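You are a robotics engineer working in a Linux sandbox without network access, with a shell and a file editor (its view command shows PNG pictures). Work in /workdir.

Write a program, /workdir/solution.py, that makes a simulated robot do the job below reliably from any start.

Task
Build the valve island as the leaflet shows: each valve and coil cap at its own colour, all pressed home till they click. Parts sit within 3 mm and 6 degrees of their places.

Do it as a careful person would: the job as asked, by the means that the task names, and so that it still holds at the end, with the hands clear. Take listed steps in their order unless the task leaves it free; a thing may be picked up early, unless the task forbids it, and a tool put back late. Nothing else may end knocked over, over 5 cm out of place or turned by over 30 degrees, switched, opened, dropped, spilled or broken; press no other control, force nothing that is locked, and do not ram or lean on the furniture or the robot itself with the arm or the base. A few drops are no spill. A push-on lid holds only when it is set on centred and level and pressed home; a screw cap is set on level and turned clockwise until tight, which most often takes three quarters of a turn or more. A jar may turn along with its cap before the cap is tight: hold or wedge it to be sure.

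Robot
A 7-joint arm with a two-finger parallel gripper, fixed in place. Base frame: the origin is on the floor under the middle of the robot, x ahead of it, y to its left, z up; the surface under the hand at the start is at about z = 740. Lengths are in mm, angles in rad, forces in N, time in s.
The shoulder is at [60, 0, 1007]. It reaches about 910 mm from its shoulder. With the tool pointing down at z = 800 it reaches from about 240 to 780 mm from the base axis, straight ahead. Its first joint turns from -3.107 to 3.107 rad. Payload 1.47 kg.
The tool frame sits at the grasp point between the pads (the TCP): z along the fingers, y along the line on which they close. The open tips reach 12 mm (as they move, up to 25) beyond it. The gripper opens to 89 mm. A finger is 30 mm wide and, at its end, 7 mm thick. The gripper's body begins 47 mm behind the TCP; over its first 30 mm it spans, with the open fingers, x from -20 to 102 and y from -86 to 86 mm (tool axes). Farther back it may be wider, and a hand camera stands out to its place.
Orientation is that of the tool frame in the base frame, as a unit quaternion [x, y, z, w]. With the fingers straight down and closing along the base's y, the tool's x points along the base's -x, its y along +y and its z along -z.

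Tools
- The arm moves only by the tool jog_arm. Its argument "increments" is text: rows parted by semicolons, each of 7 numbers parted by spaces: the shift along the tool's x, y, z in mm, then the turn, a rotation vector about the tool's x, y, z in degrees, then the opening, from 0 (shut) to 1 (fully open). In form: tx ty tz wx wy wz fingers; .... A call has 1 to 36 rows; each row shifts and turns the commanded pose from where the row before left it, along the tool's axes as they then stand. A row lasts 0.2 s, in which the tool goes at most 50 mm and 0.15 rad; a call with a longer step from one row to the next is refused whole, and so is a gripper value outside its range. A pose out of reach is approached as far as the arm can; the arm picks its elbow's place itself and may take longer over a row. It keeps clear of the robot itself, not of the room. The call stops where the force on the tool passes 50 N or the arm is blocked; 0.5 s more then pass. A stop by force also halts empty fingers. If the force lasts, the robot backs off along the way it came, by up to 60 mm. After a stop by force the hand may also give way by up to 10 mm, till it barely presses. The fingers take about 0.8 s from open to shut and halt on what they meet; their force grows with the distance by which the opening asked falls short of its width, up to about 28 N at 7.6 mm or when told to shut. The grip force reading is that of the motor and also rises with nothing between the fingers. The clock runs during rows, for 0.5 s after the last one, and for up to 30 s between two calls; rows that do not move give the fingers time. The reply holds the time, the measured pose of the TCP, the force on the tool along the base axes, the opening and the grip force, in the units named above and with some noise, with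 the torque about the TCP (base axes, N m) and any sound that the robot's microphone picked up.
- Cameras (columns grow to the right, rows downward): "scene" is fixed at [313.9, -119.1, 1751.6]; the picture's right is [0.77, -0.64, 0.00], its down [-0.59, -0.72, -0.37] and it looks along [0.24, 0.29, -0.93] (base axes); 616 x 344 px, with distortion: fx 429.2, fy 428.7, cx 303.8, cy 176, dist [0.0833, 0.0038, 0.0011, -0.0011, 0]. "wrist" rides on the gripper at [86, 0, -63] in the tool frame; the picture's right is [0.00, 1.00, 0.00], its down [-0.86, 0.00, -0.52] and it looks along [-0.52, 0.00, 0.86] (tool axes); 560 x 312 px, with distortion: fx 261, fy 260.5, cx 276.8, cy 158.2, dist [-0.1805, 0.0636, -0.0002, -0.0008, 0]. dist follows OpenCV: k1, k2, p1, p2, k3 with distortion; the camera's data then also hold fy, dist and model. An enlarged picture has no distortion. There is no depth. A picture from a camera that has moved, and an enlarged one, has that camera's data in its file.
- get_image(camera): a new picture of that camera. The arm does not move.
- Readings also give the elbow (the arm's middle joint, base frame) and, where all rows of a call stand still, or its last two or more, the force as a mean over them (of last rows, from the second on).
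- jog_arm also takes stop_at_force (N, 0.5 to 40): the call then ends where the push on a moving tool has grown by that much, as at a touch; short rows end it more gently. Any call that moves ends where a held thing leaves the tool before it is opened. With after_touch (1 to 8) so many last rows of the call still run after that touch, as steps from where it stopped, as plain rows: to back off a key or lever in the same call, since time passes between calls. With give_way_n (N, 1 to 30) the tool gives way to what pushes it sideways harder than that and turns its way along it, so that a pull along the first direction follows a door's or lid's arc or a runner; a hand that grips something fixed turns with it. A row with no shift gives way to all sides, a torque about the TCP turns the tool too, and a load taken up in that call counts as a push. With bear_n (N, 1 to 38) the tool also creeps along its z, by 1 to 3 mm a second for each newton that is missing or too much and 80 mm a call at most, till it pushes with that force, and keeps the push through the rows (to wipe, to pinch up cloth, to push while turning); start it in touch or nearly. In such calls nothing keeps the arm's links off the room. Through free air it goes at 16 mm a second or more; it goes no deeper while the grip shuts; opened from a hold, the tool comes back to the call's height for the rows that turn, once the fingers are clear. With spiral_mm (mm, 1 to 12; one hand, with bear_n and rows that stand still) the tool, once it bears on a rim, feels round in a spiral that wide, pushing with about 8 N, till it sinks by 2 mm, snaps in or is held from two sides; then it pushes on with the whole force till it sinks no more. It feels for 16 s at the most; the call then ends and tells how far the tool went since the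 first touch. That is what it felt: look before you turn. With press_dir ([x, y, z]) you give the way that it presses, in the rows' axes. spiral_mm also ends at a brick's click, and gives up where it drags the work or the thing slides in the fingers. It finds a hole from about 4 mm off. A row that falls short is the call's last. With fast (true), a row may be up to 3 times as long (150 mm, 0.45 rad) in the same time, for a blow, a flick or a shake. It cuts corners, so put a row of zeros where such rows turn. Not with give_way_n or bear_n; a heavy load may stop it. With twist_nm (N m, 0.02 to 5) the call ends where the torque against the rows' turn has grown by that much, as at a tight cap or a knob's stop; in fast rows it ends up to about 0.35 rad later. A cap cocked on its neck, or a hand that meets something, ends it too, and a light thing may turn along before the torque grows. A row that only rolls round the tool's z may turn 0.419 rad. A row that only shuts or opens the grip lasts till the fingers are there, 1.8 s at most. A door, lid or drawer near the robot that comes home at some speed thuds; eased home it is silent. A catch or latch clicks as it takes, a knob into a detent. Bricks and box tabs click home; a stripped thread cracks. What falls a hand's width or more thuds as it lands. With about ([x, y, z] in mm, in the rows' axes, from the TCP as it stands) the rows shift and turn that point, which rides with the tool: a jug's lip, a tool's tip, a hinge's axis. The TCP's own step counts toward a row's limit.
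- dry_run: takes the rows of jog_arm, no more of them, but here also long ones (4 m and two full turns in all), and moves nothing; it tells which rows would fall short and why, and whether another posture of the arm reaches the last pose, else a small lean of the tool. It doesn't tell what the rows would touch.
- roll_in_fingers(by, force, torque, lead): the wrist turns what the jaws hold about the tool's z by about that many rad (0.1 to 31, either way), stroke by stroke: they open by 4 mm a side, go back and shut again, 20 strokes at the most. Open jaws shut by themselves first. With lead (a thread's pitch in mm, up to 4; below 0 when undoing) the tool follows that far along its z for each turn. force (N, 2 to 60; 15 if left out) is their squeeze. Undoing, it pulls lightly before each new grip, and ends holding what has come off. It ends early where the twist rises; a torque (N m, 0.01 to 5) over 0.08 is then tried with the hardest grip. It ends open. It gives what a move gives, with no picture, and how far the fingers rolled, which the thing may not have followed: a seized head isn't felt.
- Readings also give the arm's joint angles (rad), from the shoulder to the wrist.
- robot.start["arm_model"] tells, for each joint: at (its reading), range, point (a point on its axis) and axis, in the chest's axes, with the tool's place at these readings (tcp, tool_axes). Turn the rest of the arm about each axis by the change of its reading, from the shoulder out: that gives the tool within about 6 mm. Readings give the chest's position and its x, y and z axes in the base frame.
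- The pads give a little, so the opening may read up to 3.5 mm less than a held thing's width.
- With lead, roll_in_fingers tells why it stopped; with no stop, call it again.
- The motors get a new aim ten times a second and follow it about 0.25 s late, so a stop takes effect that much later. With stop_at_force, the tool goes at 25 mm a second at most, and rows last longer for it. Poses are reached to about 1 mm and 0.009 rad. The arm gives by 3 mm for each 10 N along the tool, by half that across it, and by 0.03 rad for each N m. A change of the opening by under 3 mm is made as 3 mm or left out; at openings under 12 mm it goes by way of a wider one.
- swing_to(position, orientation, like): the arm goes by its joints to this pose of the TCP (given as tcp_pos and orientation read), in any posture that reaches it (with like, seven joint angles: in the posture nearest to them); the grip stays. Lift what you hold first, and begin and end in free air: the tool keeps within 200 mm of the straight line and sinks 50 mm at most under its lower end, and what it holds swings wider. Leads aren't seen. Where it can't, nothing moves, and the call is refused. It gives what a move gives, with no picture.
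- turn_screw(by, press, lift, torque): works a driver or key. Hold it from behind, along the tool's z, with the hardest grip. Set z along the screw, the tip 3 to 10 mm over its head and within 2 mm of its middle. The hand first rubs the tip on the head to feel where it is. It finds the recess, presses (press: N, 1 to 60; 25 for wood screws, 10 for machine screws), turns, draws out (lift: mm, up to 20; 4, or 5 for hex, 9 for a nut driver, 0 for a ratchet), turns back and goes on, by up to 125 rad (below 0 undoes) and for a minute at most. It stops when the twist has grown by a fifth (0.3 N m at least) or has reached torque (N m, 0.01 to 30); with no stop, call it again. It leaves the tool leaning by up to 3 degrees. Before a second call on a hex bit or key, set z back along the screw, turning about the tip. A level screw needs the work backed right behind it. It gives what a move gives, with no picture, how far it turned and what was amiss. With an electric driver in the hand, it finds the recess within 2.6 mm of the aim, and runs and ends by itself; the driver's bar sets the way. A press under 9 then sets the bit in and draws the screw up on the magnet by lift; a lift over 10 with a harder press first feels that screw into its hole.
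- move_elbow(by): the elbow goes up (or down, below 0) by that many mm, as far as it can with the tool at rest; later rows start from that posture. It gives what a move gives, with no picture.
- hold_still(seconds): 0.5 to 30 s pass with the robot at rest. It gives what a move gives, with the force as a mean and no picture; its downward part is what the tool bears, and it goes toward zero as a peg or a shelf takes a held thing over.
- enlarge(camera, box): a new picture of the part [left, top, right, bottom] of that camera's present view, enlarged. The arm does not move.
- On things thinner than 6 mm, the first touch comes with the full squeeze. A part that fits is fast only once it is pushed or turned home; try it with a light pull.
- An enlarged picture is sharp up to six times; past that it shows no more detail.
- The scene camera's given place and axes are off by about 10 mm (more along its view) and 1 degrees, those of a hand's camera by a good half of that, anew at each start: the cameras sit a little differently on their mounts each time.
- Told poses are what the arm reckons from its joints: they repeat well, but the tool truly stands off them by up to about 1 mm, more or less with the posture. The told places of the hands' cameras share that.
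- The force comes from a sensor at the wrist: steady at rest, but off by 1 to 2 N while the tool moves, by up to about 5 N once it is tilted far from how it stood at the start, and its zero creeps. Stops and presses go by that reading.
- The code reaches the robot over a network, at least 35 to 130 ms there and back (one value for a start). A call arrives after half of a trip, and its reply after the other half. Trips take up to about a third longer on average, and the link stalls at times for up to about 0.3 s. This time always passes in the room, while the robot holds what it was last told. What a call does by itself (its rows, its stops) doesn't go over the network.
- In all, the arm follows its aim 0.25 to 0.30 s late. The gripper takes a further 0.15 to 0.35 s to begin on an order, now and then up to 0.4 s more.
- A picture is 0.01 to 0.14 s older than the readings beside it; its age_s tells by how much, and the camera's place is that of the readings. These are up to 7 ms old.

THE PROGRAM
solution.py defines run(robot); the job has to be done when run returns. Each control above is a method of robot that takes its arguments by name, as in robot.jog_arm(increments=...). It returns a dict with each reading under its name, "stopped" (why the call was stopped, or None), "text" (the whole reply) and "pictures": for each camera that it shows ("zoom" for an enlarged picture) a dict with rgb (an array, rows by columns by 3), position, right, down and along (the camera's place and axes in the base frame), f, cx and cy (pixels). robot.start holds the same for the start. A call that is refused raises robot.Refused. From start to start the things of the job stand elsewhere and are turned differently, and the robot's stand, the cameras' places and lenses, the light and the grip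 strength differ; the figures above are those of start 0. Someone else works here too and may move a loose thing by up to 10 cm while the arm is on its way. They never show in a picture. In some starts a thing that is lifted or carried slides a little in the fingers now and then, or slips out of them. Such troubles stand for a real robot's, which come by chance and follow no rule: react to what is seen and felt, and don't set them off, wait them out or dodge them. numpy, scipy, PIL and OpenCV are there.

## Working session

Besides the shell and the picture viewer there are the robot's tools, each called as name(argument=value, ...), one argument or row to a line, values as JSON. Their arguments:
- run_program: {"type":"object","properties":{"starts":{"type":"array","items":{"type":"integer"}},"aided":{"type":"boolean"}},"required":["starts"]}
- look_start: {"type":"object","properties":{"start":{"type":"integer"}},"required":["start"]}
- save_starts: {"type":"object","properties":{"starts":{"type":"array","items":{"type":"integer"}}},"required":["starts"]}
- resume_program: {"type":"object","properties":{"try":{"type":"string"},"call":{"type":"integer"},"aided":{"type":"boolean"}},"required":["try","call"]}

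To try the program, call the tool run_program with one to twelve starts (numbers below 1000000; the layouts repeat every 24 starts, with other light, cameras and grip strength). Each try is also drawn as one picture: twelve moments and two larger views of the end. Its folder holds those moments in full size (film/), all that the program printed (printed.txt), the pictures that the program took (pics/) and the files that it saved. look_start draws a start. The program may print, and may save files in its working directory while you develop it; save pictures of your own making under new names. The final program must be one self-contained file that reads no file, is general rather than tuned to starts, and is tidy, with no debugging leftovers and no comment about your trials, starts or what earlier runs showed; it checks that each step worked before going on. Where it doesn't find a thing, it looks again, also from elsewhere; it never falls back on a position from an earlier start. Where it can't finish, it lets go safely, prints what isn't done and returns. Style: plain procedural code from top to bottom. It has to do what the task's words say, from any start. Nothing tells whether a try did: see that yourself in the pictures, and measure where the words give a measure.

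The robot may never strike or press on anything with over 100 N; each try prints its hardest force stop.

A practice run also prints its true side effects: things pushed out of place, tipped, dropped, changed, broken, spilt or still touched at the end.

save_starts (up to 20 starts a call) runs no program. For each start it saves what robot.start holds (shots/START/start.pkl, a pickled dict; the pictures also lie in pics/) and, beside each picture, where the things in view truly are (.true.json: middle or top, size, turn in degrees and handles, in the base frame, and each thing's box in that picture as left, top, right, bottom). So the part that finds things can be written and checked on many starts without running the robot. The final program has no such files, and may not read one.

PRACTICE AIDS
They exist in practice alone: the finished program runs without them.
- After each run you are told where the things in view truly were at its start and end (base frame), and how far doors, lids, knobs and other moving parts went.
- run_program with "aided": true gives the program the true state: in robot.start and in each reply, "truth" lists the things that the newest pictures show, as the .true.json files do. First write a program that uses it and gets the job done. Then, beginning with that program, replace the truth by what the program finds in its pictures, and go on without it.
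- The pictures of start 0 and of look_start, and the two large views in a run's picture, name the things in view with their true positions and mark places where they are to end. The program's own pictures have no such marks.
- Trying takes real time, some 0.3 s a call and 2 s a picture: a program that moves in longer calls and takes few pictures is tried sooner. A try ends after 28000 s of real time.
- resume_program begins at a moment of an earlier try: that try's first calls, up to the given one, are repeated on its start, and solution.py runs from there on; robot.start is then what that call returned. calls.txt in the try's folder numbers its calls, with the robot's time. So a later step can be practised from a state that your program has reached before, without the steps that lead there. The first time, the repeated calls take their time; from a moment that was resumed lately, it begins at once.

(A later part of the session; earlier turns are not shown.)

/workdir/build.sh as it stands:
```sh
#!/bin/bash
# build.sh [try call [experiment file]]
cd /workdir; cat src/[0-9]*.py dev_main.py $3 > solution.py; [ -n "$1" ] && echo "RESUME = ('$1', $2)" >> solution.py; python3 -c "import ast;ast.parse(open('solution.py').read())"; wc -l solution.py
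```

```bash
cd /workdir/src && cat 60_search.py 70_plan.py
```

```text
# ---------------------------------------------------------------- finding the parts

DIRECTIONS = unit(np.random.default_rng(0).normal(size=(300, 3)))
CUBE_TURNS = Rotation.create_group("O").as_matrix()
ROUND = 12


def outer_corners(solids):
    hull = ConvexHull(np.concatenate([body.corners for body in solids]))
    return hull.points[hull.vertices]


def make_kind(name, solids, core, lookalikes, closing_axes, rests,
              twins=1, lead=9, latches=True, rocks=False, spins=False):
    """A kind of part.

    Its core is the solid that catches the eye; turned by a lookalike, it looks much the same. It can be turned
    into so many twins without a change, and it enters its seat at the height of its lead. A rest is the direction
    that points down when it lies on the table, the risk that it topples, and directions from which it falls so.
    """
    form = shape(solids, 1.0)
    rough = shape(solids, form.radius / 13)
    faces, middle = rough.faces, (solids[core].corners.min(0) + solids[core].corners.max(0)) / 2
    shown = [faces.area * np.maximum(0, faces.normal @ d) * ~hidden(solids, faces.at, 1e4 * d) for d in DIRECTIONS]
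    kind = Bag(name=name, solids=solids, form=form, rough=rough, shown=np.array(shown, np.float32), middle=middle,
               core=solids[core], hull=outer_corners(solids), bulk=outer_corners([s for s in solids if not s.thin]),
               materials=np.array([MATERIALS.index(body.material) for body in solids])[faces.solid],
               lookalikes=pose(lookalikes, middle - lookalikes @ middle), rests=rests, lead=lead,
               latches=latches, rocks=rocks, spins=spins,
               twins=pose(turn(Z, np.arange(twins) * 360 / twins)), round=twins == ROUND)
    kind.grips = make_grips(kind, closing_axes)
    return kind


def make_kinds():
    def tipped(degrees, toward):
        return toward * np.sin(np.radians(degrees)) - Z * np.cos(np.radians(degrees))

    every_way = [X, -X, Y, -Y, Z, -Z]
    rolls = np.concatenate([turn(X, flip) @ turn(Z, np.arange(0, 60, 15)) for flip in (0, 180)])
    tumbles = np.concatenate([turn(X, np.arange(0, 360, 90)), turn(Y, np.array([90, 270]))])
    coil_rests = [(down, 0, []) for down in (-Z, X, -X, -Y)]
    valve_rests = [(-Z, 3, [])] + [(down, 0, []) for down in every_way[:4]]
    cap_rests = [(-Z, 0, [tipped(30, Y)]), (Y, 0.5, [tipped(105, Y)])]
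    elbow_rests = [(-Z, 10, []), (Y, 0.5, [tipped(115, Y), heading(77), heading(103)]),
                   *((tipped(93, side), 0, [tipped(120, side)]) for side in (X, -X))]
    silencer_rests = [(-Z, 6, []), (tipped(94, Y), 0, [tipped(94, heading(105))])]
    kinds = [make_kind("coil", coil_solids(), 0, CUBE_TURNS, every_way, coil_rests, lead=35, latches=False),
             make_kind("elbow", elbow_solids(), 2, CUBE_TURNS, every_way, elbow_rests, rocks=True, spins=True),
             make_kind("silencer", silencer_solids(), 2, rolls, [*heading(np.arange(0, 60, 10)), Z, -Z],
                       silencer_rests, twins=6, spins=True)]
    for colour in STATIONS:
        kinds += [make_kind(f"{colour} valve", valve_solids(colour), 0, CUBE_TURNS, every_way, valve_rests),
                  make_kind(f"{colour} cap", cap_solids(colour), 0, tumbles, [X, Z, -Z], cap_rests, twins=ROUND)]
    return {kind.name: kind for kind in kinds}


def pixel_indices(view, x, y, z):
    """Indices into the flat picture for points in the camera's frame, and which of the points are in sight."""
    height, width = view.bins.shape
    scale = np.float32(view.f) / np.maximum(z, 1)
    u = np.clip(x * scale + np.float32(view.centre[0] + 0.5), 0, width - 1).astype(np.int32)
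    v = np.clip(y * scale + np.float32(view.centre[1] + 0.5), 0, height - 1).astype(np.int32)
    where = v * width + u
    return where, view.nearness.take(where) * (np.maximum(z, 4) - 2) < 1


def rough_scores(kind, poses, views):
    """How well the colours of a part in each of many poses explain the views."""
    points = np.c_[kind.rough.faces.at, np.ones(len(kind.materials))].T.astype(np.float32)
    total = np.zeros(len(poses))
    for view in views:
        to_camera = inverse(view.pose) @ poses
        shown = kind.shown[((inverse(to_camera)[:, :3, 3] - kind.middle) @ DIRECTIONS.T).argmax(1)]
        where, visible = pixel_indices(view, *np.swapaxes(to_camera[:, :3], 0, 1).astype(np.float32) @ points)
        total += (shown * visible * gain(view, kind.materials, where)).sum(1)
    return total


def raised(job, kind, poses):
    """Poses lifted out of the table and the plates on it, where they sink in."""
    return shifted(poses, np.maximum(0, intrusion(job.ground, poses, kind.bulk, 0) - 1)[:, None] * Z)


def climb(job, kind, poses, views, steps):
    """Improves poses by random trials of a falling size (in mm), and thins them out. The best comes first."""
    for step, keep in steps:
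        shifts, twists = job.random.normal(size=(2, len(poses) * 24, 3)) * step * job.random.random((2, len(poses) * 24, 1))
        turns = Rotation.from_rotvec(twists / kind.form.radius * 1.5).as_matrix()
        moves = pose(turns, kind.middle - turns @ kind.middle + shifts).reshape(len(poses), -1, 4, 4)
        moves[:, 0] = np.eye(4)
        trials = raised(job, kind, (poses[:, None] @ moves).reshape(-1, 4, 4)).reshape(moves.shape)
        scores = rough_scores(kind, trials.reshape(-1, 4, 4), views).reshape(len(poses), -1)
        order = np.argsort(-scores.max(1))[:keep]
        poses = trials[order, scores.argmax(1)[order]]
    return poses


def judge(kind, placed, views):
    """How well a pose explains the views: a score to rank poses by, and the shares of colours and edges that fit."""
    area = fitting = colour_score = length = matched = 0.0
    for view in views:
        scale = np.linalg.norm(view.pose[:3, 3] - carry(placed, kind.middle)) / view.f
        nearness, materials = view.nearness / np.float32(1.004), np.full(view.bins.shape, -1, np.int8)
        paint(view, kind.solids, placed, nearness, materials)
        where = np.flatnonzero(materials >= 0)
        gains = gain(view, materials.take(where).astype(int), where) * scale ** 2
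        area, fitting, colour_score = area + len(where) * scale ** 2, fitting + (gains > 0).sum() * scale ** 2, colour_score + gains.sum()
        k = seen_edges(kind.form, placed, view)
        if len(k):
            m = edge_matches(kind.form, placed, view, k, max(3, int(1.5 / scale)))
            length, matched = length + m.length.sum() * scale, matched + m.length @ m.merit * scale
    return Bag(pose=placed, score=colour_score + 8 * (matched - 0.35 * length), area=area,
               colours=fitting / max(area, 1), edges=matched / max(length, 1))


def settle(job, kind, placed, views):
    """The best fit among a pose and those that look like it."""
    rivals = climb(job, kind, placed @ kind.lookalikes, views, [(3, 24), (3, 16), (2, 12), (2, 8), (1, 8), (1, 6)])
    fitted = np.array([fit_edges(kind.form, p, views, (3, 2.5, 2, 1.5, 1.2, 1)) for p in [placed, *rivals]])
    fits = [judge(kind, p, views) for p in raised(job, kind, fitted)]
    return max(fits, key=lambda fit: fit.score)


def fit_at(job, kind, point, views):
    """The best fit of a part whose core lies near a point."""
    turns = Rotation.random(2000, job.random).as_matrix()
    poses = raised(job, kind, pose(turns, point - turns @ kind.middle))
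    poses = poses[np.argsort(-rough_scores(kind, poses, views))[:40]]
    best = climb(job, kind, poses, views, [(6, 40), (6, 30), (5, 20), (4, 14), (4, 10), (3, 6), (3, 4), (2, 3), (2, 2), (1, 1)])
    return settle(job, kind, best[0], views)


def likely_places(kind, views, points, count):
    """Those of the points where most of the views show a patch of the colour of a part's core."""
    size = np.sort(np.ptp(kind.core.corners, axis=0))[1]
    total, seen = np.zeros((2, len(points)))
    for view in views:
        everywhere = np.arange(view.bins.size).reshape(view.bins.shape)
        patches = np.maximum(gain(view, MATERIALS.index(kind.core.material), everywhere), -0.5)
        width = int(0.7 * size * view.f / np.linalg.norm(view.pose[:3, 3] - points, axis=1).min()) | 1
        patches = cv2.blur(cv2.blur(patches, (width,) * 2), (width,) * 2)
        where, visible = pixel_indices(view, *carry(inverse(view.pose), points).T)
        total, seen = total + visible * patches.take(where), seen + visible
    merit, places = total / (seen + 1), []
    least = max(0.1, 0.4 * merit.max())
    while len(places) < count and merit.max() > least:
        places.append(points[merit.argmax()])
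        merit[np.linalg.norm((points - places[-1])[:, :2], axis=1) < 25] = 0
    return places


def best_views(views, point, count=5):
    """Views that show a point well, each from another place."""
    chosen = []
    for view in sorted(views, key=lambda v: np.abs(project(v, point) / v.bins.shape[::-1] - 0.5).max()):
        apart = all(np.linalg.norm(view.pose[:3, 3] - other.pose[:3, 3]) > 10 for other in chosen)
        if apart and in_sight(view, point[None])[0]:
            chosen.append(view)
    return sorted(chosen, key=lambda v: np.linalg.norm(v.pose[:3, 3] - point) / v.f)[:count]


def convincing(fit):
    return bool(fit.area > 150 and fit.colours > 0.55 and fit.edges > 0.3)


def search_points(job):
    """Points over all the free table, where the middle of a loose part may be."""
    cells = grid(*(range(0, size, 4) for size in MAP_SIZE)).astype(int)
    cells = cells[~job.foreign[tuple(cells.T)] & (np.abs(cells[:, 0] + MAP_CORNER[0]) < 470)]
    ground = job.ground.layers[0][tuple(cells.T)]
    return np.concatenate([carry(job.manifold, np.c_[cells + MAP_CORNER, ground + rise]) for rise in (8, 16, 26)])


def find_loose_parts(job, views, lost):
    """Looks in the views for each part that is not home: large ones first, and a lost one among what is left."""
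    points = search_points(job)
    for part in job.parts:
        part.pose = part.pose if part.home else None
    for view in views:
        imagine(job, view, placed_parts(job))
    for part in sorted(job.parts, key=lambda part: (part is lost, -part.kind.form.radius)):
        if not part.home:
            fits = []
            for place in likely_places(part.kind, views, points, 3):
                chosen = best_views(views, place)
                if chosen:
                    fit = fit_at(job, part.kind, place, chosen)
                    fits += [(fit.score / (len(chosen) + 0.5), fit)] * convincing(fit)
            if fits:
                part.pose = max(fits, key=lambda entry: entry[0])[1].pose
                for view in views:
                    add_to(view, [(part.kind.solids, part.pose)])


# ---------------------------------------------------------------- ways to grip a part

def make_grips(kind, closing_axes):
    """Tool poses in a part's frame at which both pads lie well on it, with the cost of an unsure hold."""
    step, found = kind.form.radius / 9, []
    for axis in closing_axes:
        plane = frame_along(axis, X if axis[2] else Z)
        cells = grid(range(-70, 71), range(-70, 71), [0]) @ plane.T
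        enter, leave = np.swapaxes([ray_span(body, cells, axis) for body in kind.solids if not body.springy], 0, 1)
        low, high = np.where(enter < leave, enter, np.inf).min(0), np.where(enter < leave, leave, -np.inf).max(0)
        cells, low, high = cells[low < high], low[low < high], high[low < high]
        for angle in range(0, 360 // len(kind.twins) if axis[2] else 360, 15):
            forward = turn(axis, angle) @ plane[:, 0]
            rotation = frame_along(forward, np.cross(axis, forward))
            x, _, z = (cells @ rotation).T
            sides = np.arange(-20, 21) * step + kind.middle @ rotation[:, 0]
            tips = np.arange(z.min() + 3, min(z.min() + 62, z.max() + 6), step)
            side, tip = grid(sides[(sides > x.min() - 12) & (sides < x.max() + 12)], tips).T
            inset = np.minimum(15 - np.abs(x - side[:, None]), tip[:, None] - z)
            top, bottom = np.where(inset > -1.5, high, -99).max(1), np.where(inset > -1.5, low, 99).min(1)
            sag = np.maximum(top[:, None] - high, low - bottom[:, None])
            under = (sag < 1.5) & (inset > 0.5) & (tip[:, None] - z < 36)
            patch = under & (sag < 0.6)
            k = np.flatnonzero((patch.sum(1) >= 10) & (under.sum(1) >= 25) & (top - bottom > 11) & (top - bottom < 60))
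            shares, width = patch[k] / patch[k].sum(1, keepdims=True), (top - bottom)[k]
            centre, bite = shares @ cells, (under * inset)[k].sum(1) / under[k].sum(1)
            spread = np.sqrt(shares @ (cells ** 2).sum(1) - (centre ** 2).sum(1))
            lever = np.linalg.norm(np.cross(centre - kind.middle, axis), axis=1)
            hold = 4 / spread + (kind.form.radius * lever / spread) ** 2 / 7000 + 0.6 * np.maximum(0, 4.5 - bite)
            press = 0.3 * np.linalg.norm(centre[:, :2], axis=1) / spread
            places = np.c_[side[k], (top + bottom)[k] / 2, tip[k] - tip_reach(width)] @ rotation.T
            found.append((pose(rotation, places), width, np.full(len(k), len(found)), hold, press))
    tool, width, family, hold_cost, press_cost = map(np.concatenate, zip(*found))
    return Bag(tool=tool, width=width, family=family, hold_cost=hold_cost, press_cost=press_cost)


def openings_for(kind, placed, tools, widths):
    """How far the fingers have to be open to pass a part on their way straight down to these tool poses."""
    points = np.concatenate([kind.form.corners[::2], kind.rough.faces.at[::2]])
    points = (carry(placed, points) - np.array([0, 5, 11, 19, 30])[:, None, None] * Z).reshape(-1, 3)
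    needed = np.zeros(len(tools))
    for batch, (x, y, z) in in_batches(inverse(tools), points):
        between = (np.abs(x) < 16.5) & (z < tip_reach(widths[batch])[:, None] + 1.5)
        needed[batch] = 2 * (np.abs(y) * between).max(1)
    return np.maximum(widths, needed) + 7


def crowding(room, tools, shut, opened):
    """The cost of bringing the hand this close to the things around it (inf: it would touch them)."""
    hand, costs = hand_shape(shut, opened), np.full(len(tools), np.inf)
    k = np.flatnonzero(intrusion(room, tools, hand.points[::9], hand.levels[::9]) < 0)
    k = k[intrusion(room, tools[k], hand.points, hand.levels) < 0]
    costs[k] = 0.15 * np.clip(intrusion(room, tools[k], hand.points[hand.levels == TIGHT], ROOMY), 0, 8)
    return costs


def failure_costs(job, tools):
    """The cost of tool poses for being like those at which something went wrong."""
    return sum(2 * np.exp(-(((tools - failed)[:, :3] * [3, 3, 3, 0.06]) ** 2).sum((1, 2))) for failed in job.failures)


def grip_options(job, room, kind, placed, askew=np.eye(3)):
    """For each grip on a part at a pose: its cost (inf: impossible), the part's best twin pose and the opening.

    With askew, the grips are laid out as if the part stood turned by so much.
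    """
    grips, middle = kind.grips, carry(placed, kind.middle)
    twins = pose(askew, middle - askew @ middle) @ placed @ kind.twins
    tools = (twins[:, None] @ grips.tool).reshape(-1, 4, 4)
    widths, families = np.tile(grips.width, len(twins)), (grips.family + 1000 * np.arange(len(twins))[:, None]).ravel()
    lean, roll = np.degrees(np.arccos(-tools[:, 2, 2].clip(-1, 1))), np.degrees(np.arcsin(np.abs(tools[:, 2, 1]).clip(0, 1)))
    costs, openings = np.full(len(tools), np.inf), np.zeros(len(tools))
    k = np.flatnonzero((lean < 64) & (roll < 45))
    k = k[intrusion(room, tools[k], grid((-14, 14), (0,), (20,)), BARE) < 30]
    openings[k] = np.ceil(openings_for(kind, placed, tools[k], widths[k]) / 2) * 2
    k = k[openings[k] < FULL_GAP]
    gaps = np.c_[widths[k] // 3 * 3, openings[k]]
    for gap in np.unique(gaps, axis=0):
        same = k[(gaps == gap).all(1)]
        costs[same] = crowding(room, tools[same], *gap) + (lean[same] / 55) ** 2 + (roll[same] / 25) ** 2
    costs += failure_costs(job, tools)
    k = np.argsort(costs)[:np.isfinite(costs).sum()]
    _, first, family = np.unique(families[k], return_index=True, return_inverse=True)
    if len(k):
        low_and_high = np.concatenate([tools[k[first]], shifted(tools[k[first]], 90 * Z)])
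        costs[k] += postures(job, room, low_and_high)[1].reshape(2, -1).max(0)[family]
    costs = costs.reshape(len(twins), -1)
    best = costs.argmin(0)
    return Bag(cost=costs.min(0), pose=twins[best], opening=openings.reshape(costs.shape)[best, np.arange(len(best))])


# ---------------------------------------------------------------- planning the way to the seat

def free_spot(job, room):
    """A pose on the table in front of the manifold, far from all things."""
    free = ndimage.distance_transform_edt(room.layers[BARE][::4, ::4] < 1 - MANIFOLD_HEIGHT) * 4
    x, y = np.indices(free.shape) * 4 + MAP_CORNER[:, None, None]
    merit = np.where(y > -230, np.minimum(free, 110) - 0.1 * np.hypot(x, y + 170), -np.inf)
    return job.manifold @ pose(place=(x.flat[merit.argmax()], y.flat[merit.argmax()], -MANIFOLD_HEIGHT))


def lying_on(spot, kind, down, drop):
    """A part's pose over a spot, with a direction of its own pointing down."""
    rotation = frame_along(-down, np.eye(3)[np.abs(down).argmin()]).T
    return spot @ pose(rotation, -rotation @ kind.middle * [1, 1, 0] + Z * (drop + (kind.hull @ unit(down)).max()))


def stopovers(job, room, part):
    """The ways to set a part down on the table, with the options for letting go and for taking it up again."""
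    kind, stops = part.kind, []
    for spot in free_spot(job, room) @ pose(turn(Z, np.arange(0, 360, 90))):
        for down, risk, releases in kind.rests:
            lying = lying_on(spot, kind, down, 0)
            take = grip_options(job, room, kind, lying)
            risk += 3 * sum(np.abs(earlier - lying)[:3, :3].max() < 0.1 for earlier in part.stops)
            stops.append(Bag(put=take, take=take, risk=risk, lying=lying))
            for tilted in releases:
                put = grip_options(job, room, kind, lying_on(spot, kind, tilted, 2.5))
                stops.append(Bag(put=put, take=take, risk=risk + 0.7, lying=lying))
    return stops


def cheapest(job, part, take, ways):
    """The best transfer that the arm can carry out. A way is a cost for each grip, with the options for letting go."""
    kind, grips = part.kind, part.kind.grips
    totals = take.cost + np.array([costs for costs, _ in ways])
    for _ in range(30):
        way, k = np.unravel_index(totals.argmin(), totals.shape)
        if np.isinf(totals[way, k]):
            break
        start, put = part.pose if kind.rocks else take.pose[k], ways[way][1]
        grip, target = inverse(start) @ take.pose[k] @ grips.tool[k], put and put.pose[k]
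        points = outline(take.opening[k], kind, inverse(grip))
        if all(way_out(job, shifted(end @ grip, -2 * Z), points) for end in (start, target) if end is not None):
            return Bag(cost=totals[way, k], start=start, opening=take.opening[k], grip=grip, width=grips.width[k],
                       target=target, way=way)
        totals[way, grips.family == grips.family[k]] = np.inf
    return None


def plan_lift(job, part):
    """The best grip just to get hold of a part, if need be askew to its faces: it turns as the fingers shut."""
    kind, room = part.kind, room_of(job, placed_parts(job, without=part))
    for degrees in ([0], [10] * 6, [20] * 6):
        turns = turn(np.array([X, -X, Y, -Y, Z, -Z])[:len(degrees)], np.array(degrees))
        moves = [cheapest(job, part, grip_options(job, room, kind, part.pose, askew), [(kind.grips.hold_cost, None)])
                 for askew in turns]
        if any(moves):
            return min(filter(None, moves), key=lambda move: move.cost)
    return None


def levelling(part):
    """A part that rocks lies a little askew on its side. It is gripped as if it were turned level by so much."""
    across = part.pose[:3, 1]
    slope = np.degrees(np.arcsin(across[2].clip(-1, 1)))
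    return turn(np.cross(Z, across), slope) if part.kind.rocks and abs(slope) < 11 else np.eye(3)


def plan_move(job, part, to_seat=True):
    """The next transfer on a part's cheapest way to its seat: straight there, or to the table for another grip.

    A stopover that the part has had before counts as risky, so that it is not set down the same way for ever.
    """
    kind, grips = part.kind, part.kind.grips
    room = room_of(job, placed_parts(job, without=part))
    take, seat = grip_options(job, room, kind, part.pose, levelling(part)), grip_options(job, room, kind, part.seat)
    finish = seat.cost + grips.press_cost + grips.hold_cost
    ways = [(finish if to_seat else finish + np.inf, seat)]
    if np.isfinite(take.cost.min()) and (take.cost + ways[0][0]).min() > finish.min() + 4.5:
        stops, onward = stopovers(job, room, part), finish
        for _ in range(4):
            via = [stop.put.cost + grips.hold_cost + 2 + stop.risk + (stop.take.cost + onward).min() for stop in stops]
            onward = np.min([finish, *via], axis=0)
        ways += [(costs, stop.put) for costs, stop in zip(via, stops)]
    move = cheapest(job, part, take, ways)
    if move and move.way:
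        part.stops.append(stops[move.way - 1].lying)
    return move or plan_lift(job, part)
```

```bash
cd /workdir/src && cat 80_handle.py
```

```text
# ---------------------------------------------------------------- looking at parts

def refresh(job):
    job.room = room_of(job, placed_parts(job))


def survey(job, views, lost=None):
    find_loose_parts(job, views, lost)
    refresh(job)
    DEBUG('survey', job)


def survey_again(job, lost):
    """Finds all loose parts anew, from other places than before; for a lost one it also looks far to the back."""
    set_gap(job, FULL_GAP)
    shift, views = job.random.uniform(-35, 35, 3), []
    for stations in (OVERVIEW, FAR_BACK):
        views += [develop(job, view) for _ in visit(job, stations, shift) for view in quarters(job)]
        survey(job, views, lost)
        if lost.pose is not None:
            break


def views_around(job, part):
    """Close pictures of a part from three sides, as far apart as the arm and the things around allow."""
    point = carry(part.pose, part.kind.form.middle)
    lean, bearing, roll = grid((20, 35, 48), np.arange(0, 360, 30) + job.random.uniform(0, 30), (0, 90, 180, 270)).T
    sights = unit(heading(bearing) * np.tan(np.radians(lean))[:, None] + Z)
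    goals = poses_to_look(job, point + 280 * sights, point, bearing + roll)
    others = room_of(job, placed_parts(job, without=part))
    blocked = intrusion(others, pose(frame_along(sights, X), point), np.arange(18, 280, 4)[:, None] * Z, BARE) > 0
    joints, costs = postures(job, job.room, goals)
    costs += 1.5 * blocked + np.where(intrusion(job.room, goals, outline_points(job), SWING) < 0, 0, np.inf)
    views, apart = [], np.full(len(goals), 0.6)
    for _ in range(8):
        k = np.argmax(2.5 * apart - costs - 0.2 * np.abs(joints - job.joints).max(1))
        if len(views) == 3 or np.isinf(costs[k]):
            break
        costs[k] = np.inf
        with suppress(Stuck):
            travel(job, goals[k], joints[k])
            views.append(develop(job, photograph_of(job, point, part.kind.form.radius + 14)))
            imagine(job, views[-1], placed_parts(job, without=part))
            apart = np.minimum(apart if len(views) > 1 else 1.1, np.linalg.norm(sights - sights[k], axis=1))
    return views


def inspect(job, part):
    """Measures a part's pose from close by; it is None if the part is no longer there."""
    kind, views = part.kind, views_around(job, part)
    if not views:
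        raise Stuck("the camera cannot get a look at it")
    fits = [settle(job, kind, part.pose, views), fit_at(job, kind, carry(part.pose, kind.middle), views)]
    best = max(fits, key=lambda fit: fit.score)
    for _ in range(3):
        if best.edges < 0.5:
            best = max(best, settle(job, kind, best.pose, views), key=lambda fit: fit.score)
    DEBUG('inspect', job, part, views, best)
    part.pose = best.pose if convincing(best) else None
    axis = best.pose[:3, 2]
    lies_on_hexagon = len(kind.twins) == 6 and abs(axis[2] + 0.07) < 0.09
    if part.pose is not None and (kind.round or lies_on_hexagon):
        part.pose = pose(frame_along(axis, np.cross(Z, axis)), part.pose[:3, 3])
    refresh(job)


def glance(job, part, placed, loose):
    """A part's pose as one picture from the hand's place shows it, or None if it doesn't show it there.

    One picture tells little of depth, so the pose stays close to the given one unless the part has clearly moved.
    Then it is fitted with the stiffness given as loose.
    """
    kind, middle = part.kind, carry(placed, part.kind.form.middle)
    view = develop(job, photograph_of(job, middle, kind.form.radius + 6))
    imagine(job, view, placed_parts(job, without=part))
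    stiff = np.diag([8] * 3 + [2e4] * 3)
    near = judge(kind, fit_edges(kind.form, placed, [view], (1.5, 1.2, 1, 0.8), stiff), [view])
    far = judge(kind, fit_edges(kind.form, placed, [view], (7, 5, 4, 3, 2, 1.5, 1.2, 1, 0.8), loose), [view])
    apart = project(view, carry(far.pose, kind.hull)) - project(view, carry(near.pose, kind.hull))
    apart = np.linalg.norm(apart, axis=1).mean() * np.linalg.norm(view.pose[:3, 3] - middle) / view.f
    best = far if apart > 1 and far.edges > near.edges + 0.05 and far.score > near.score else near
    DEBUG('glance', job, part, [view], best, placed, near, far)
    return best.pose if best.colours > 0.4 and best.edges > 0.3 else None


# ---------------------------------------------------------------- taking and leaving parts

def move_gently(job, goal, guard=6):
    if np.abs(goal - job.aim).max() > 0.01 and not glide(job, goal, guard):
        raise Stuck("the hand met something, or lost what it held")


def come_over(job, tool, height):
    """Brings the hand to a height over a tool pose."""
    way = way_out(job, tool, outline_points(job))
    if way is None:
        raise Stuck("the pose is out of reach")
    travel(job, way.entry, way.joints)
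    move_gently(job, way.above)
    move_gently(job, shifted(tool, height * Z))


def rise(job):
    way = way_out(job, job.aim, outline_points(job))
    for goal in (way.above, way.entry) if way else (shifted(job.aim, 90 * Z),):
        move_gently(job, goal, guard=25)


def height_over(job, tool):
    return job.tool[2, 3] - tool[2, 3]


def grip(job, part, move):
    """Brings the fingers round a part and shuts them."""
    set_gap(job, move.opening)
    job.attempt = move.start @ move.grip
    come_over(job, job.attempt, 22)
    seen = glance(job, part, part.pose, np.diag([1] * 3 + [1e3] * 3))
    shift = None if seen is None else carry(seen, part.kind.middle) - carry(part.pose, part.kind.middle)
    if shift is None or np.linalg.norm(shift) > 4:
        raise Stuck("the part is not where it was")
    tool = shifted(job.attempt, shift * [1, 1, 0])
    move_gently(job, shifted(tool, 20 * Z))
    if not (glide(job, shifted(tool, 6 * Z), guard=4, row=3) and glide(job, tool, guard=3, row=1.5)):
        DEBUG('touched at', height_over(job, tool))
        if height_over(job, tool) > 2.5:
            raise Stuck("the fingers met something")
        glide(job, shifted(job.aim, 0.7 * Z))
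    slack = step_between(tool, job.tool) * [1, 0, 1, 0, 1, 0]
    set_gap(job, 0)
    DEBUG('grip', job, part, move, slack)
    if not move.width - 4 < job.gap < (move.opening - 3 if move.target is None else move.width + 2.8):
        set_gap(job, move.opening)
        raise Stuck("the fingers did not close on the part as they should")
    job.held, job.in_hand, job.release_gap = part, inverse(nudged(move.grip, slack)), move.opening
    job.taken = Bag(pose=part.pose, gap=job.gap, in_hand=job.in_hand)
    part.pose = None
    refresh(job)


def look_in_hand(job):
    """Measures how the part sits in the fingers; it can only have slid along the pads."""
    axis = job.in_hand[1, :3]
    along = np.outer(axis, axis)
    stiffness = np.block([[0.3 * np.eye(3) + 50 * along, 0 * along], [0 * along, 100 * np.eye(3) + 2e4 * (np.eye(3) - along)]])
    seen = glance(job, job.held, job.tool @ job.in_hand, stiffness)
    if seen is None:
        raise Stuck("the part has shifted in the fingers")
    job.in_hand = inverse(job.tool) @ seen


def carry_over(job, target, height):
    """Brings the held part to a height over a pose, and gives the tool pose that puts it there."""
    job.attempt = target @ inverse(job.in_hand)
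    come_over(job, job.attempt, height + 12)
    look_in_hand(job)
    kind, tool = job.held.kind, target @ inverse(job.in_hand)
    width = np.array([job.gap + 2])
    job.release_gap = min(FULL_GAP, np.ceil(openings_for(kind, target, tool[None], width)[0] / 2) * 2)
    hand = hand_shape(width[0] // 3 * 3, job.release_gap)
    if intrusion(job.room, tool[None], hand.points, BARE)[0] > 2:
        raise Stuck("the part has slid too far in the fingers")
    move_gently(job, shifted(tool, height * Z))
    return tool


def let_go(job):
    """Opens the fingers and rises."""
    part = job.held
    set_gap(job, job.release_gap)
    part.pose, job.held = job.tool @ job.in_hand, None
    refresh(job)
    rise(job)


def set_down(job, target):
    tool = carry_over(job, target, 5)
    glide(job, shifted(tool, -7 * Z), guard=2.5, row=1)
    DEBUG('set down at', height_over(job, tool))
    let_go(job)


def lower_and_leave(job):
    """Lowers the held part till it touches something, and lets go."""
    glide(job, shifted(job.aim, (job.manifold[2, 3] - MANIFOLD_HEIGHT + 8 - job.aim[2, 3]) * Z), guard=3, row=4)
    job.release_gap = min(FULL_GAP, job.gap + 25)
    let_go(job)


def set_aside(job):
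    """Sets the held part down on a free spot of the table, however it sits in the fingers."""
    spot = free_spot(job, job.room)[:3, 3]
    goals = pose(frame_along(-Z, heading(np.arange(0, 360, 45))), spot + Z * tip_reach(job.gap))
    job.attempt = goals[(postures(job, job.room, goals)[1] + failure_costs(job, goals)).argmin()]
    come_over(job, job.attempt, 70)
    lower_and_leave(job)


def put_back(job):
    come_over(job, job.taken.pose @ inverse(job.in_hand), 30)
    glide(job, shifted(job.aim, -32 * Z), guard=3, row=2)
    let_go(job)


def top_of(placed, kind):
    corners = carry(placed, kind.form.corners)
    return corners[corners[:, 2] > corners[:, 2].max() - 1.5].mean(0)


def draw_out(job, part):
    """Draws a part that the fingers cannot get round into the open, with the shut fingertips on its top."""
    def merit(shift):
        way = shifted(part.pose, np.linspace(0.3, 1, 8)[:, None] * shift + 2 * Z)
        if intrusion(others, way, part.kind.bulk, BARE).max() > 0:
            return -np.inf
        return -min(9, grip_options(job, others, part.kind, way[-1]).cost.min()) - np.linalg.norm(way[-1, :2, 3]) / 50

    others = room_of(job, placed_parts(job, without=part))
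    shift = max(50 * heading(np.arange(0, 360, 30)), key=merit)
    lean, bearing, roll = grid((0, 20, 35, 50, 62), range(0, 360, 15), (0, 90, 180, 270)).T
    turns = turn(Z, bearing) @ turn(Y, 180 - lean) @ turn(Z, roll)
    tips = carry(pose(turns), grid((-15, 0, 15), (-7, 0, 7), [tip_reach(0)]))
    lowest = tips[..., 2:] < tips[..., 2:].min(1, keepdims=True) + 0.1
    goals = pose(turns, top_of(part.pose, part.kind) - (tips * lowest).sum(1) / lowest.sum(1))
    costs = lean / 50 + failure_costs(job, goals)
    for poses in (goals, shifted(goals, shift)):
        costs += postures(job, others, poses)[1] + crowding(others, poses, 0, 0)
    for k in np.argsort(costs)[:min(20, np.isfinite(costs).sum())]:
        if way_out(job, goals[k], outline(0)):
            set_gap(job, 0)
            job.attempt = goals[k]
            come_over(job, job.attempt, 6)
            glide(job, shifted(job.aim, -10 * Z), guard=2, row=1)
            glide(job, shifted(job.aim, shift - 1.5 * Z), guard=9, row=3)
            DEBUG('drawn', shift, lean[k], job.force)
            part.pose = shifted(part.pose, shift / 2)
            return rise(job)
    raise Stuck("the fingers cannot get at it")


# ---------------------------------------------------------------- seating parts

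def push(job, limit, floor):
    """Presses straight down by small steps, till a click, a force or a height of the tool is reached.

    A loaded arm bends outward, so each step draws inward, gives way to any force from the side and turns the tool back.
    """
    upright, inward, clicked = job.tool[:3, :3], -unit(job.tool[:3, 3] * [1, 1, 0]), job.pressed.clicked
    for _ in range(20):
        force = job.force - job.idle_force
        if job.pressed.clicked != clicked or force[2] > limit or job.tool[2, 3] < floor:
            break
        depth = min(3.5, 0.7 * (limit - force[2]) + 0.8)
        step = np.clip(force * [0.16, 0.16, 0], -1, 1) + depth * (0.25 * inward - Z)
        glide(job, pose(upright @ job.tool[:3, :3].T @ job.aim[:3, :3], job.aim[:3, 3] + step))
        DEBUG('push', job, upright, floor)


def ease(job):
    """Takes the load off the arm."""
    glide(job, job.tool)


def feel_for_hole(job):
    jog(job, np.zeros((3, 6)), bear_n=10, spiral_mm=4, press_dir=(-job.tool[2, :3]).round(4).tolist())
    job.aim = job.tool


def may_have_spun(job):
    """Whether the held part is one that can spin between the pads, and has slid in them."""
    slide = step_between(job.taken.in_hand, job.in_hand) * np.repeat([1, job.held.kind.form.radius], 3)
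    return job.held.kind.spins and (abs(job.gap - job.taken.gap) > 0.25 or np.linalg.norm(slide) > 1.5)


def insert(job, target):
    """Lowers the held part into its seat and presses it there; if it may have spun, too lightly for a click."""
    part, kind = job.held, job.held.kind
    tool = carry_over(job, target, kind.lead + 3)
    job.pressed, job.idle_force, floor = part, job.force, tool[2, 3] - 2.5
    for _ in range(3):
        glide(job, shifted(tool, -2 * Z), guard=3.5, row=2)
        DEBUG('lowered', job, tool)
        most = 4 if may_have_spun(job) else 38 if kind.latches else 12
        if kind.latches:
            push(job, min(most, 18), floor)
        before = height_over(job, tool)
        if part.clicked or before < (kind.lead - 3 if kind.latches else 3):
            break
        ease(job)
        feel_for_hole(job)
        DEBUG('felt', job, tool)
        if kind.latches or height_over(job, tool) > before - 2:
            break
        tool = shifted(job.tool, -height_over(job, tool) * Z)
    entered = height_over(job, tool) < kind.lead - 2.5
    if entered and not part.clicked:
        push(job, most, floor)
    DEBUG('pressed', job, tool)
    ease(job)
    if not (entered or part.clicked):
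        raise Stuck("the part did not go into its seat")
    let_go(job)


def withstands_pull(job):
    """Whether the held part stays where it is under a light pull."""
    idle = job.force[2]
    for _ in range(5):
        glide(job, shifted(job.aim, Z))
        if idle - job.force[2] > 3.2:
            ease(job)
            return True
    return False


def turn_in_seat(job, part):
    """Turns a part about its upright axis till it stands as in the leaflet."""
    move = plan_lift(job, part)
    if move is None:
        raise Stuck("there is no room to turn it")
    angle, axis = misfit(part).turn, part.pose[:3, 3]
    grip(job, part, move)
    back = turn(Z, -angle)
    glide(job, pose(back, axis - back @ axis) @ job.aim)
    DEBUG('turned', angle, job.force, job.reply['torque'])
    let_go(job)


def press_home(job, part):
    """Presses on a part's top with the shut fingertips."""
    corners = part.kind.form.corners
    top = corners[corners[:, 2] > corners[:, 2].max() - 0.2].mean(0)
    goals = pose(frame_along(-Z, heading(np.arange(0, 360, 30))), carry(part.pose, top) + Z * tip_reach(0))
    others = room_of(job, placed_parts(job, without=part))
    costs = postures(job, others, goals)[1] + crowding(others, goals, 0, 0)
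    if np.isinf(costs.min()):
        raise Stuck("there is no room to press")
    set_gap(job, 0)
    come_over(job, goals[costs.argmin()], 6)
    job.pressed, job.idle_force = part, job.force
    glide(job, shifted(job.aim, -9 * Z), guard=3, row=1.5)
    push(job, 25 if part.clicked else 42, carry(part.seat, top)[2] + tip_reach(0) - 4)
    ease(job)
    DEBUG('top press', job, goals[costs.argmin()])
    rise(job)


def misfit(part):
    """How far a part is from its seat: aside and above in mm, its tilt and its turn in degrees."""
    kind, offset = part.kind, inverse(part.seat) @ part.pose
    shift, pitch = carry(offset, kind.middle) - kind.middle, 360 / len(kind.twins)
    angle = 0 if kind.round else (bearing_of(offset[:3, 0]) + pitch / 2) % pitch - pitch / 2
    return Bag(aside=np.hypot(*shift[:2]), above=shift[2], tilt=np.degrees(np.arccos(min(offset[2, 2], 1))), turn=angle)
```

```bash
cd /workdir/src && cat 90_main.py ../dev_main.py ../sm.py ../sub.py
```

```text
# ---------------------------------------------------------------- the job

def list_parts(job):
    """The parts with their seats, in the leaflet's order, each with the part that it sits on."""
    kinds = make_kinds()

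    def part(name, place, base=None):
        return Bag(kind=kinds[name], seat=job.manifold @ pose(place=place), base=base, pose=None, home=False,
                   clicked=False, corrections=0, stops=[])

    valves = [part(f"{colour} valve", (x, 0, 0)) for colour, x in STATIONS.items()]
    coils = [part("coil", (x, 10, 28), valve) for x, valve in zip(STATIONS.values(), valves)]
    caps = [part(f"{colour} cap", (x, 10, 55), coil) for (colour, x), coil in zip(STATIONS.items(), coils)]
    fittings = [part("silencer", (108, 17, 0)), part("silencer", (108, -17, 0)), part("elbow", (-112, 0, 0))]
    return valves + coils + caps + fittings


def transfer(job, part, move):
    """Takes a part to where the move leads; but one that was pressed and is fast without a click stays."""
    DEBUG('move', job, part, move)
    grip(job, part, move)
    if part.corrections == 3 and withstands_pull(job):
        part.clicked = True
        return let_go(job)
    part.clicked, part.corrections = False, 0
    rise(job)
    if move.target is None:
        set_aside(job)
    elif move.way == 0:
        insert(job, move.target)
    else:
        set_down(job, move.target)


def recover(job):
    """Gets the hand empty and into free air, and notes the poses that failed."""
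    for way_down in (set_aside, set_aside, put_back, lower_and_leave):
        job.failures += [] if job.attempt is None else [job.attempt]
        job.attempt = None
        if job.held:
            set_gap(job, 0)
            if job.gap < 6:
                job.held.pose, job.held = job.taken.pose, None
        with suppress(Stuck):
            rise(job)
        if job.held is None:
            break
        with suppress(Stuck):
            way_down(job)
    refresh(job)


def locate(job, part):
    """Measures a part where it was last seen; if it isn't there, looks over the whole work place again."""
    if part.pose is not None:
        inspect(job, part)
    if part.pose is None:
        survey_again(job, part)
        if part.pose is not None:
            inspect(job, part)
    if part.pose is None:
        raise Stuck("it is nowhere to be seen")


def park(job, part):
    """Moves a part to a free spot of the table."""
    locate(job, part)
    move = plan_move(job, part, to_seat=False)
    if move:
        transfer(job, part, move)
    else:
        draw_out(job, part)


def make_way(job, part):
    """For a part that the fingers cannot get round: parks its nearest loose neighbour, or else draws it out."""
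    def distance(other):
        return np.linalg.norm(other.pose[:3, 3] - part.pose[:3, 3])

    others = [other for other in job.parts if other is not part and other.pose is not None and not other.home]
    if others and min(map(distance, others)) < 100:
        park(job, min(others, key=distance))
    else:
        draw_out(job, part)


def advance(job, part):
    """One step that brings a part nearer to being home."""
    locate(job, part)
    kind, off = part.kind, misfit(part)
    DEBUG('misfit', off.aside, off.above, off.tilt, off.turn, part.clicked)
    upright = part.clicked or (off.tilt < (20 if kind.round else 10) and abs(off.turn) < 31)
    entered = upright and off.aside < 4 and off.above < (kind.lead - 1 if kind.latches else 2.5)
    loose = kind.latches and not part.clicked
    leaning = kind.latches and off.tilt > 2 and any(other.base is part for other in job.parts)
    if not entered or (loose and part.corrections == 3):
        if any(other.base is part and other.home for other in job.parts):
            raise Stuck("it does not look right under its cap")
        move = plan_move(job, part)
        return transfer(job, part, move) if move else make_way(job, part)
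    part.corrections += 1
    if abs(off.turn) > 3.5 and not part.clicked and part.corrections <= 2:
        turn_in_seat(job, part)
    elif loose or (leaning and part.corrections <= 2):
        press_home(job, part)
    else:
        part.home = True


def attempt(job, step, part):
    """Carries out a step, and tells whether it worked."""
    job.attempt = None
    DEBUG('state', job)
    try:
        step(job, part)
    except Stuck as trouble:
        print(f"{part.kind.name}: {trouble}")
        recover(job)
        return False
    return True


def bring_home(job, part):
    troubles = 0
    for _ in range(14):
        if part.home or troubles == 5 or (part.base and not part.base.home):
            break
        troubles += not attempt(job, advance, part)


def clear_manifold(job):
    """Parks those parts beforehand that the growing island would shut in."""
    island = room_of(job, [(part.kind.solids, part.seat) for part in job.parts])
    table = room_of(job, [])
    for part in job.parts[1:]:
        if part.pose is not None and (np.abs(carry(inverse(job.manifold), part.pose[:3, 3])[:2]) < (230, 140)).all():
            now, later = ((grip_options(job, room, part.kind, part.pose).cost + part.kind.grips.hold_cost).min()
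                          for room in (table, island))
            DEBUG('shut in', part.kind.name, now, later)
            if later > min(now + 1.5, 5):
                attempt(job, park, part)


def assemble(job):
    """Brings all parts home. The coils can still turn under their caps, so they are checked again at the end."""
    for part in job.parts * 2:
        bring_home(job, part)
    coils = [part for part in job.parts if part.home and not part.kind.latches]
    for _ in range(3):
        for coil in coils:
            coil.home, coil.corrections = False, 0
            bring_home(job, coil)
        if all(coil.home and coil.corrections == 1 for coil in coils):
            break


def sits_well(part):
    off = part.home and misfit(part)
    return off and np.hypot(off.aside, off.above) < 3 and max(off.tilt, abs(off.turn)) < 6


def set_up(job):
    find_manifold(job)
    views = first_look(job)
    job.balance = colour_balance(job, views)
    map_table(job, [develop(job, view) for view in views])
    job.parts = list_parts(job)
    survey(job, views)


def run(robot):
    job = begin(robot)
    try:
        set_up(job)
    except Stuck as trouble:
        return print(f"Nothing is done: {trouble}")
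    clear_manifold(job)
    assemble(job)
    left = [part.kind.name for part in job.parts if not sits_well(part)]
    print(f"Not done: {', '.join(left)}" if left else "The valve island is built.")

import pickle, time, traceback, copy
LOG = open('log.txt', 'w'); REC = []; SPY = [None]; T0 = time.time()
def tname(n): return {'coil':'solenoid coil','elbow':'inlet elbow','silencer':'bronze silencer'}.get(n,n.replace(' cap',' coil cap'))
def vs(kind, P):
    T = [t for t in SPY[0].truth if t['name'] == tname(kind.name)]
    if P is None or not T: return ''
    c = carry(P, kind.middle if kind.name == 'coil' else kind.form.middle); t = min(T, key=lambda t: np.linalg.norm(c - t['centre']))
    return f"err{(c - t['centre']).round(1)} tilt {np.degrees(np.arccos(P[2,2].clip(-1,1))):.0f}/{t['tilt']} yaw {bearing_of(P[:3,0]):.0f}/{t['yaw']:.0f}"
def short(r): return ' ; '.join(l for l in r['text'].split('\n') if not l.startswith(('clock','tcp_pos','orient','contact_f','mean f','torque','finger_','joint','elbow','chest')))[:200]
def leanof(T): return round(float(np.degrees(np.arccos(-T[2,2].clip(-1,1)))))
def deg(s): return np.r_[s[:3], np.degrees(s[3:])].round(1)
def DEBUG(tag, *a):
    np.set_printoptions(suppress=True, linewidth=200)
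    if tag == 'cal': return
    if tag == 'state':
        job = a[0]; st = {k: v for k, v in vars(job).items() if k not in ('robot', 'parts', 'room', 'cal', 'reply', 'standing', 'ground', 'foreign', 'fixtures')}
        REC.append(Bag(tag=tag, call=SPY[0].n, job=copy.deepcopy(st), parts=[{k: v for k, v in vars(p).items() if k not in ('kind', 'fit', 'base', 'seat')} for p in job.parts])); return
    if tag == 'survey':
        job = a[0]; s = 'missing ' + str([p.kind.name for p in job.parts if p.pose is None])
        REC.append(Bag(tag=tag, call=SPY[0].n, manifold=job.manifold, fixtures=job.fixtures, foreign=np.packbits(job.foreign), balance=job.balance, arm=job.arm, lens=job.lens, parts=[(p.kind.name, p.pose) for p in job.parts]))
    elif tag in ('inspect', 'glance'):
        job, part, views, best = a[:4]
        s = f'{part.kind.name} n{len(views)} c{best.colours:.2f} e{best.edges:.2f} {vs(part.kind, best.pose)}'
        if tag == 'glance': s += f' near {a[5].edges:.2f} far {a[6].edges:.2f} moved {deg(step_between(job.tool, best.pose @ inverse(a[4]) @ job.tool))}' + (' FAR' if best is a[6] else '')
        REC.append(Bag(tag=tag, call=SPY[0].n, name=part.kind.name, pose=best.pose, before=a[4] if a[4:] else part.pose, truth=list(SPY[0].truth), index=[p is part for p in job.parts].index(True), parts=[(p.kind.name, p.pose) for p in job.parts], held=job.held is not None,
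                       views=[Bag(png=cv2.imencode('.jpg', v.rgb[..., ::-1], [1, 97, cv2.IMWRITE_JPEG_SAMPLING_FACTOR, cv2.IMWRITE_JPEG_SAMPLING_FACTOR_444])[1], f=v.f, centre=v.centre, pose=v.pose, tool=v.tool, gap=v.gap) for v in views]))
    elif tag == 'move':
        job, part, m = a; s = f'{part.kind.name} cost {m.cost:.1f} axis {m.grip[:3,1].round(1)} lean {leanof(m.start@m.grip)}/{None if m.target is None else leanof(m.target@m.grip)} w{m.width:.1f} open {m.opening} way {m.way} at {carry(inverse(job.manifold), m.start[:3,3]).round()}'
        REC.append(Bag(tag=tag, call=SPY[0].n, name=part.kind.name, move=m))
    elif tag == 'grip':
        job, part, m, slack = a; s = f'gap {job.gap} for {m.width:.1f} slack {deg(slack)} F{job.reply["contact_force"]}'
    elif tag == 'push':
        job, up, floor = a; s = f'h {job.tool[2,3]-floor:.1f} xy {job.tool[:2,3].round(1)} d {(job.aim[:3,3]-job.tool[:3,3]).round(1)} F{(job.force-job.idle_force).round(1)} T{job.reply["torque"]} rot {np.degrees(Rotation.from_matrix(job.tool[:3,:3] @ up.T).as_rotvec()).round(1)}'
    elif tag in ('lowered', 'pressed', 'top press', 'felt'):
        job, tool = a; s = f'{(job.manifold[:3,:3].T @ (job.tool[:3,3] - tool[:3,3])).round(1)} F{job.reply["contact_force"]} gap {job.gap} {short(job.reply)}'
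    else: s = ' '.join(str(np.round(x, 1) if isinstance(x, (float, np.ndarray)) else x) for x in a)
    LOG.write(f'[{SPY[0].n} {time.time()-T0:.0f}s] {tag}: {s}\n'); LOG.flush()
_print = print
def print(*a): _print(*a); DEBUG('PRINT', *a)
class Spy:
    def __init__(s, r): s.r = r; s.truth = []; s.n = 0
    def __getattr__(s, n):
        a = getattr(s.r, n)
        if n in ('start', 'Refused'): return a
        def f(**k):
            out = a(**k); s.n += 1
            t = out.get('truth')
            if t and n == 'enlarge': s.truth = t['things'] if isinstance(t, dict) else t
            if n != 'enlarge' and (out.get('stopped') or 'heard' in out['text']): DEBUG('  reply', n, out.get('contact_force'), short(out))
            return out
        return f
def restore(robot):
    old = pickle.load(open(f'/workdir/runs/{RESUME[0]}/rec.pkl', 'rb'))
    S = [e for e in old if e.tag == 'survey'][0]; st = [e for e in old if e.tag == 'state' and e.call == RESUME[1]][0]; REC.append(S)
    job = Bag(robot=robot, **st.job); robot.n = RESUME[1]; job.fixtures = S.fixtures
    f = np.unpackbits(S.foreign).reshape(1160, -1).astype(bool); job.foreign = np.pad(f, ((0, 0), (0, MAP_SIZE[1] - f.shape[1])), 'edge')
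    note_heights(job)
    job.parts = list_parts(job)
    for p, q in zip(job.parts, st.parts): vars(p).update(q)
    refresh(job)
    return job
_run = globals().get('run')
def run(robot):
    SPY[0] = robot = Spy(robot)
    try:
        if 'RESUME' in globals():
            job = restore(robot); globals().get('experiment', assemble)(job)
        else: _run(robot)
    except Exception:
        print(traceback.format_exc())
    pickle.dump(REC, open('rec.pkl', 'wb'))
import sys,re,glob
# one line per part step
for d in sorted(sum((glob.glob(f'/workdir/runs/{a}*') for a in sys.argv[1:]),[])):
    print('==',d.split('/')[-1]); line=''; lastF=''
    for l in open(d+'/log.txt'):
        m=re.match(r'\[(\d+) \d+s\] *([^:]*): ?(.*)',l.strip())
        if not m: continue
        n,tag,s=m.groups()
        if tag=='move':
            w=re.match(r'(.*) cost (\S+) axis .* lean (\S+) w(\S+) .* way (\d+)',s)
            line+=f' |{n} {"".join(x[:3] for x in w[1].split())} {w[3]}'+('' if w[5]=='0' else '*')
        elif tag=='push': lastF=re.search(r'F\[(.*?)\]',s)[1].split()[-1]
        elif tag=='felt': line+=' felt'
        elif tag in('pressed','top press'): line+=(' TOP' if tag[0]=='t' else ' ')+f'{float(lastF or 0):.0f}N'; lastF=''
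        elif tag=='reply' and 'heard' in s: line+=' '+s.split('heard: ')[1].split(' ;')[0].replace('snap','!')
        elif tag=='reply' and 'left the tool' in s: line+=' LOST'
        elif tag=='glance' and 'FAR' in s: line+=' FAR'
        elif tag=='turned': line+=' turn'+s.split()[0]
        elif tag=='survey': line+=f' survey{n}'+s[8:].replace('[]','')
        elif tag=='PRINT': line+=f' <<{n} {s.split(": ")[-1][:22]}>>'
    print(line)
def sub(f,a,b):
    f='/workdir/src/'+f
    s=open(f).read(); assert s.count(a)==1,(f,s.count(a),a); open(f,'w').write(s.replace(a,b))
def between(f,a,b,new):
    f='/workdir/src/'+f
    s=open(f).read(); i=s.index(a); j=s.index(b,i+1) if b else len(s); open(f,'w').write(s[:i]+new+s[j:])
```

```bash
cd /workdir && cp -r src src_ctx7 && ./build.sh 033_start68 449
```

```text
2002 solution.py
```

resume_program(
  try="033_start68",
  call=449,
  aided=true,
)

```text
start 68: the program ran to its end; ended at 1760 s after 1076 calls; force stops 0; side effects: none; picture: runs/035_start68/film.png
truly, at the start (base frame, mm): solenoid coil middle [618.0, 18.0, 762.0], turned 56.0 degrees; solenoid coil middle [616.0, -163.0, 753.0], turned -160.0 degrees; solenoid coil middle [668.0, -34.0, 762.0], turned -154.0 degrees; solenoid coil middle [756.0, -52.0, 753.0], turned -5.0 degrees; green valve middle [498.0, 524.0, 761.0], turned 124.0 degrees; green coil cap middle [552.0, 13.0, 756.0], turned -79.0 degrees; blue valve middle [446.0, 399.0, 763.0], turned -171.0 degrees; blue coil cap middle [580.0, -67.0, 756.0], turned -70.0 degrees; red valve middle [623.0, 451.0, 761.0], turned -29.0 degrees; red coil cap middle [567.0, -147.0, 747.0], turned -68.0 degrees; yellow valve middle [650.0, 307.0, 752.0], turned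 -180.0 degrees; yellow coil cap middle [406.0, 32.0, 747.0], turned 8.0 degrees; bronze silencer middle [658.0, 188.0, 747.0], turned 85.0 degrees; bronze silencer middle [458.0, 42.0, 747.0], turned -82.0 degrees; inlet elbow middle [673.0, 415.0, 758.0], turned 90.0 degrees; valve board middle [561.0, 443.0, 750.0], turned -81.0 degrees
truly, at the end (base frame, mm): solenoid coil middle [587.0, 159.0, 813.0], turned -89.0 degrees; solenoid coil middle [587.0, 247.0, 813.0], turned -90.0 degrees; solenoid coil middle [587.0, 203.0, 813.0], turned -90.0 degrees; solenoid coil middle [809.0, 38.0, 757.0], turned -22.0 degrees; green valve middle [577.0, 247.0, 799.0], turned -90.0 degrees; green coil cap middle [587.0, 247.0, 834.0], turned 17.0 degrees; blue valve middle [577.0, 203.0, 799.0], turned -90.0 degrees; blue coil cap middle [587.0, 203.0, 834.0], turned -48.0 degrees; red valve middle [577.0, 159.0, 799.0], turned -90.0 degrees; red coil cap middle [587.0, 159.0, 834.0], turned -136.0 degrees; yellow valve middle [577.0, 115.0, 800.0], turned -90.0 degrees; yellow coil cap middle [406.0, 32.0, 747.0], turned 8.0 degrees; bronze silencer middle [560.0, 73.0, 780.0], turned 90.0 degrees; bronze silencer middle [594.0, 73.0, 780.0], turned 150.0 degrees; inlet elbow middle [572.0, 293.0, 781.0], turned -90.0 degrees; coil board middle [587.0, -55.0, 750.0], turned -90.0 degrees
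coil: the hand met something, or lost what it held
coil: it is nowhere to be seen
coil: it is nowhere to be seen
coil: it is nowhere to be seen
coil: the fingers cannot get at it
coil: it is nowhere to be seen
coil: it is nowhere to be seen
coil: it is nowhere to be seen
coil: the fingers cannot get at it
coil: the fingers cannot get at it
```

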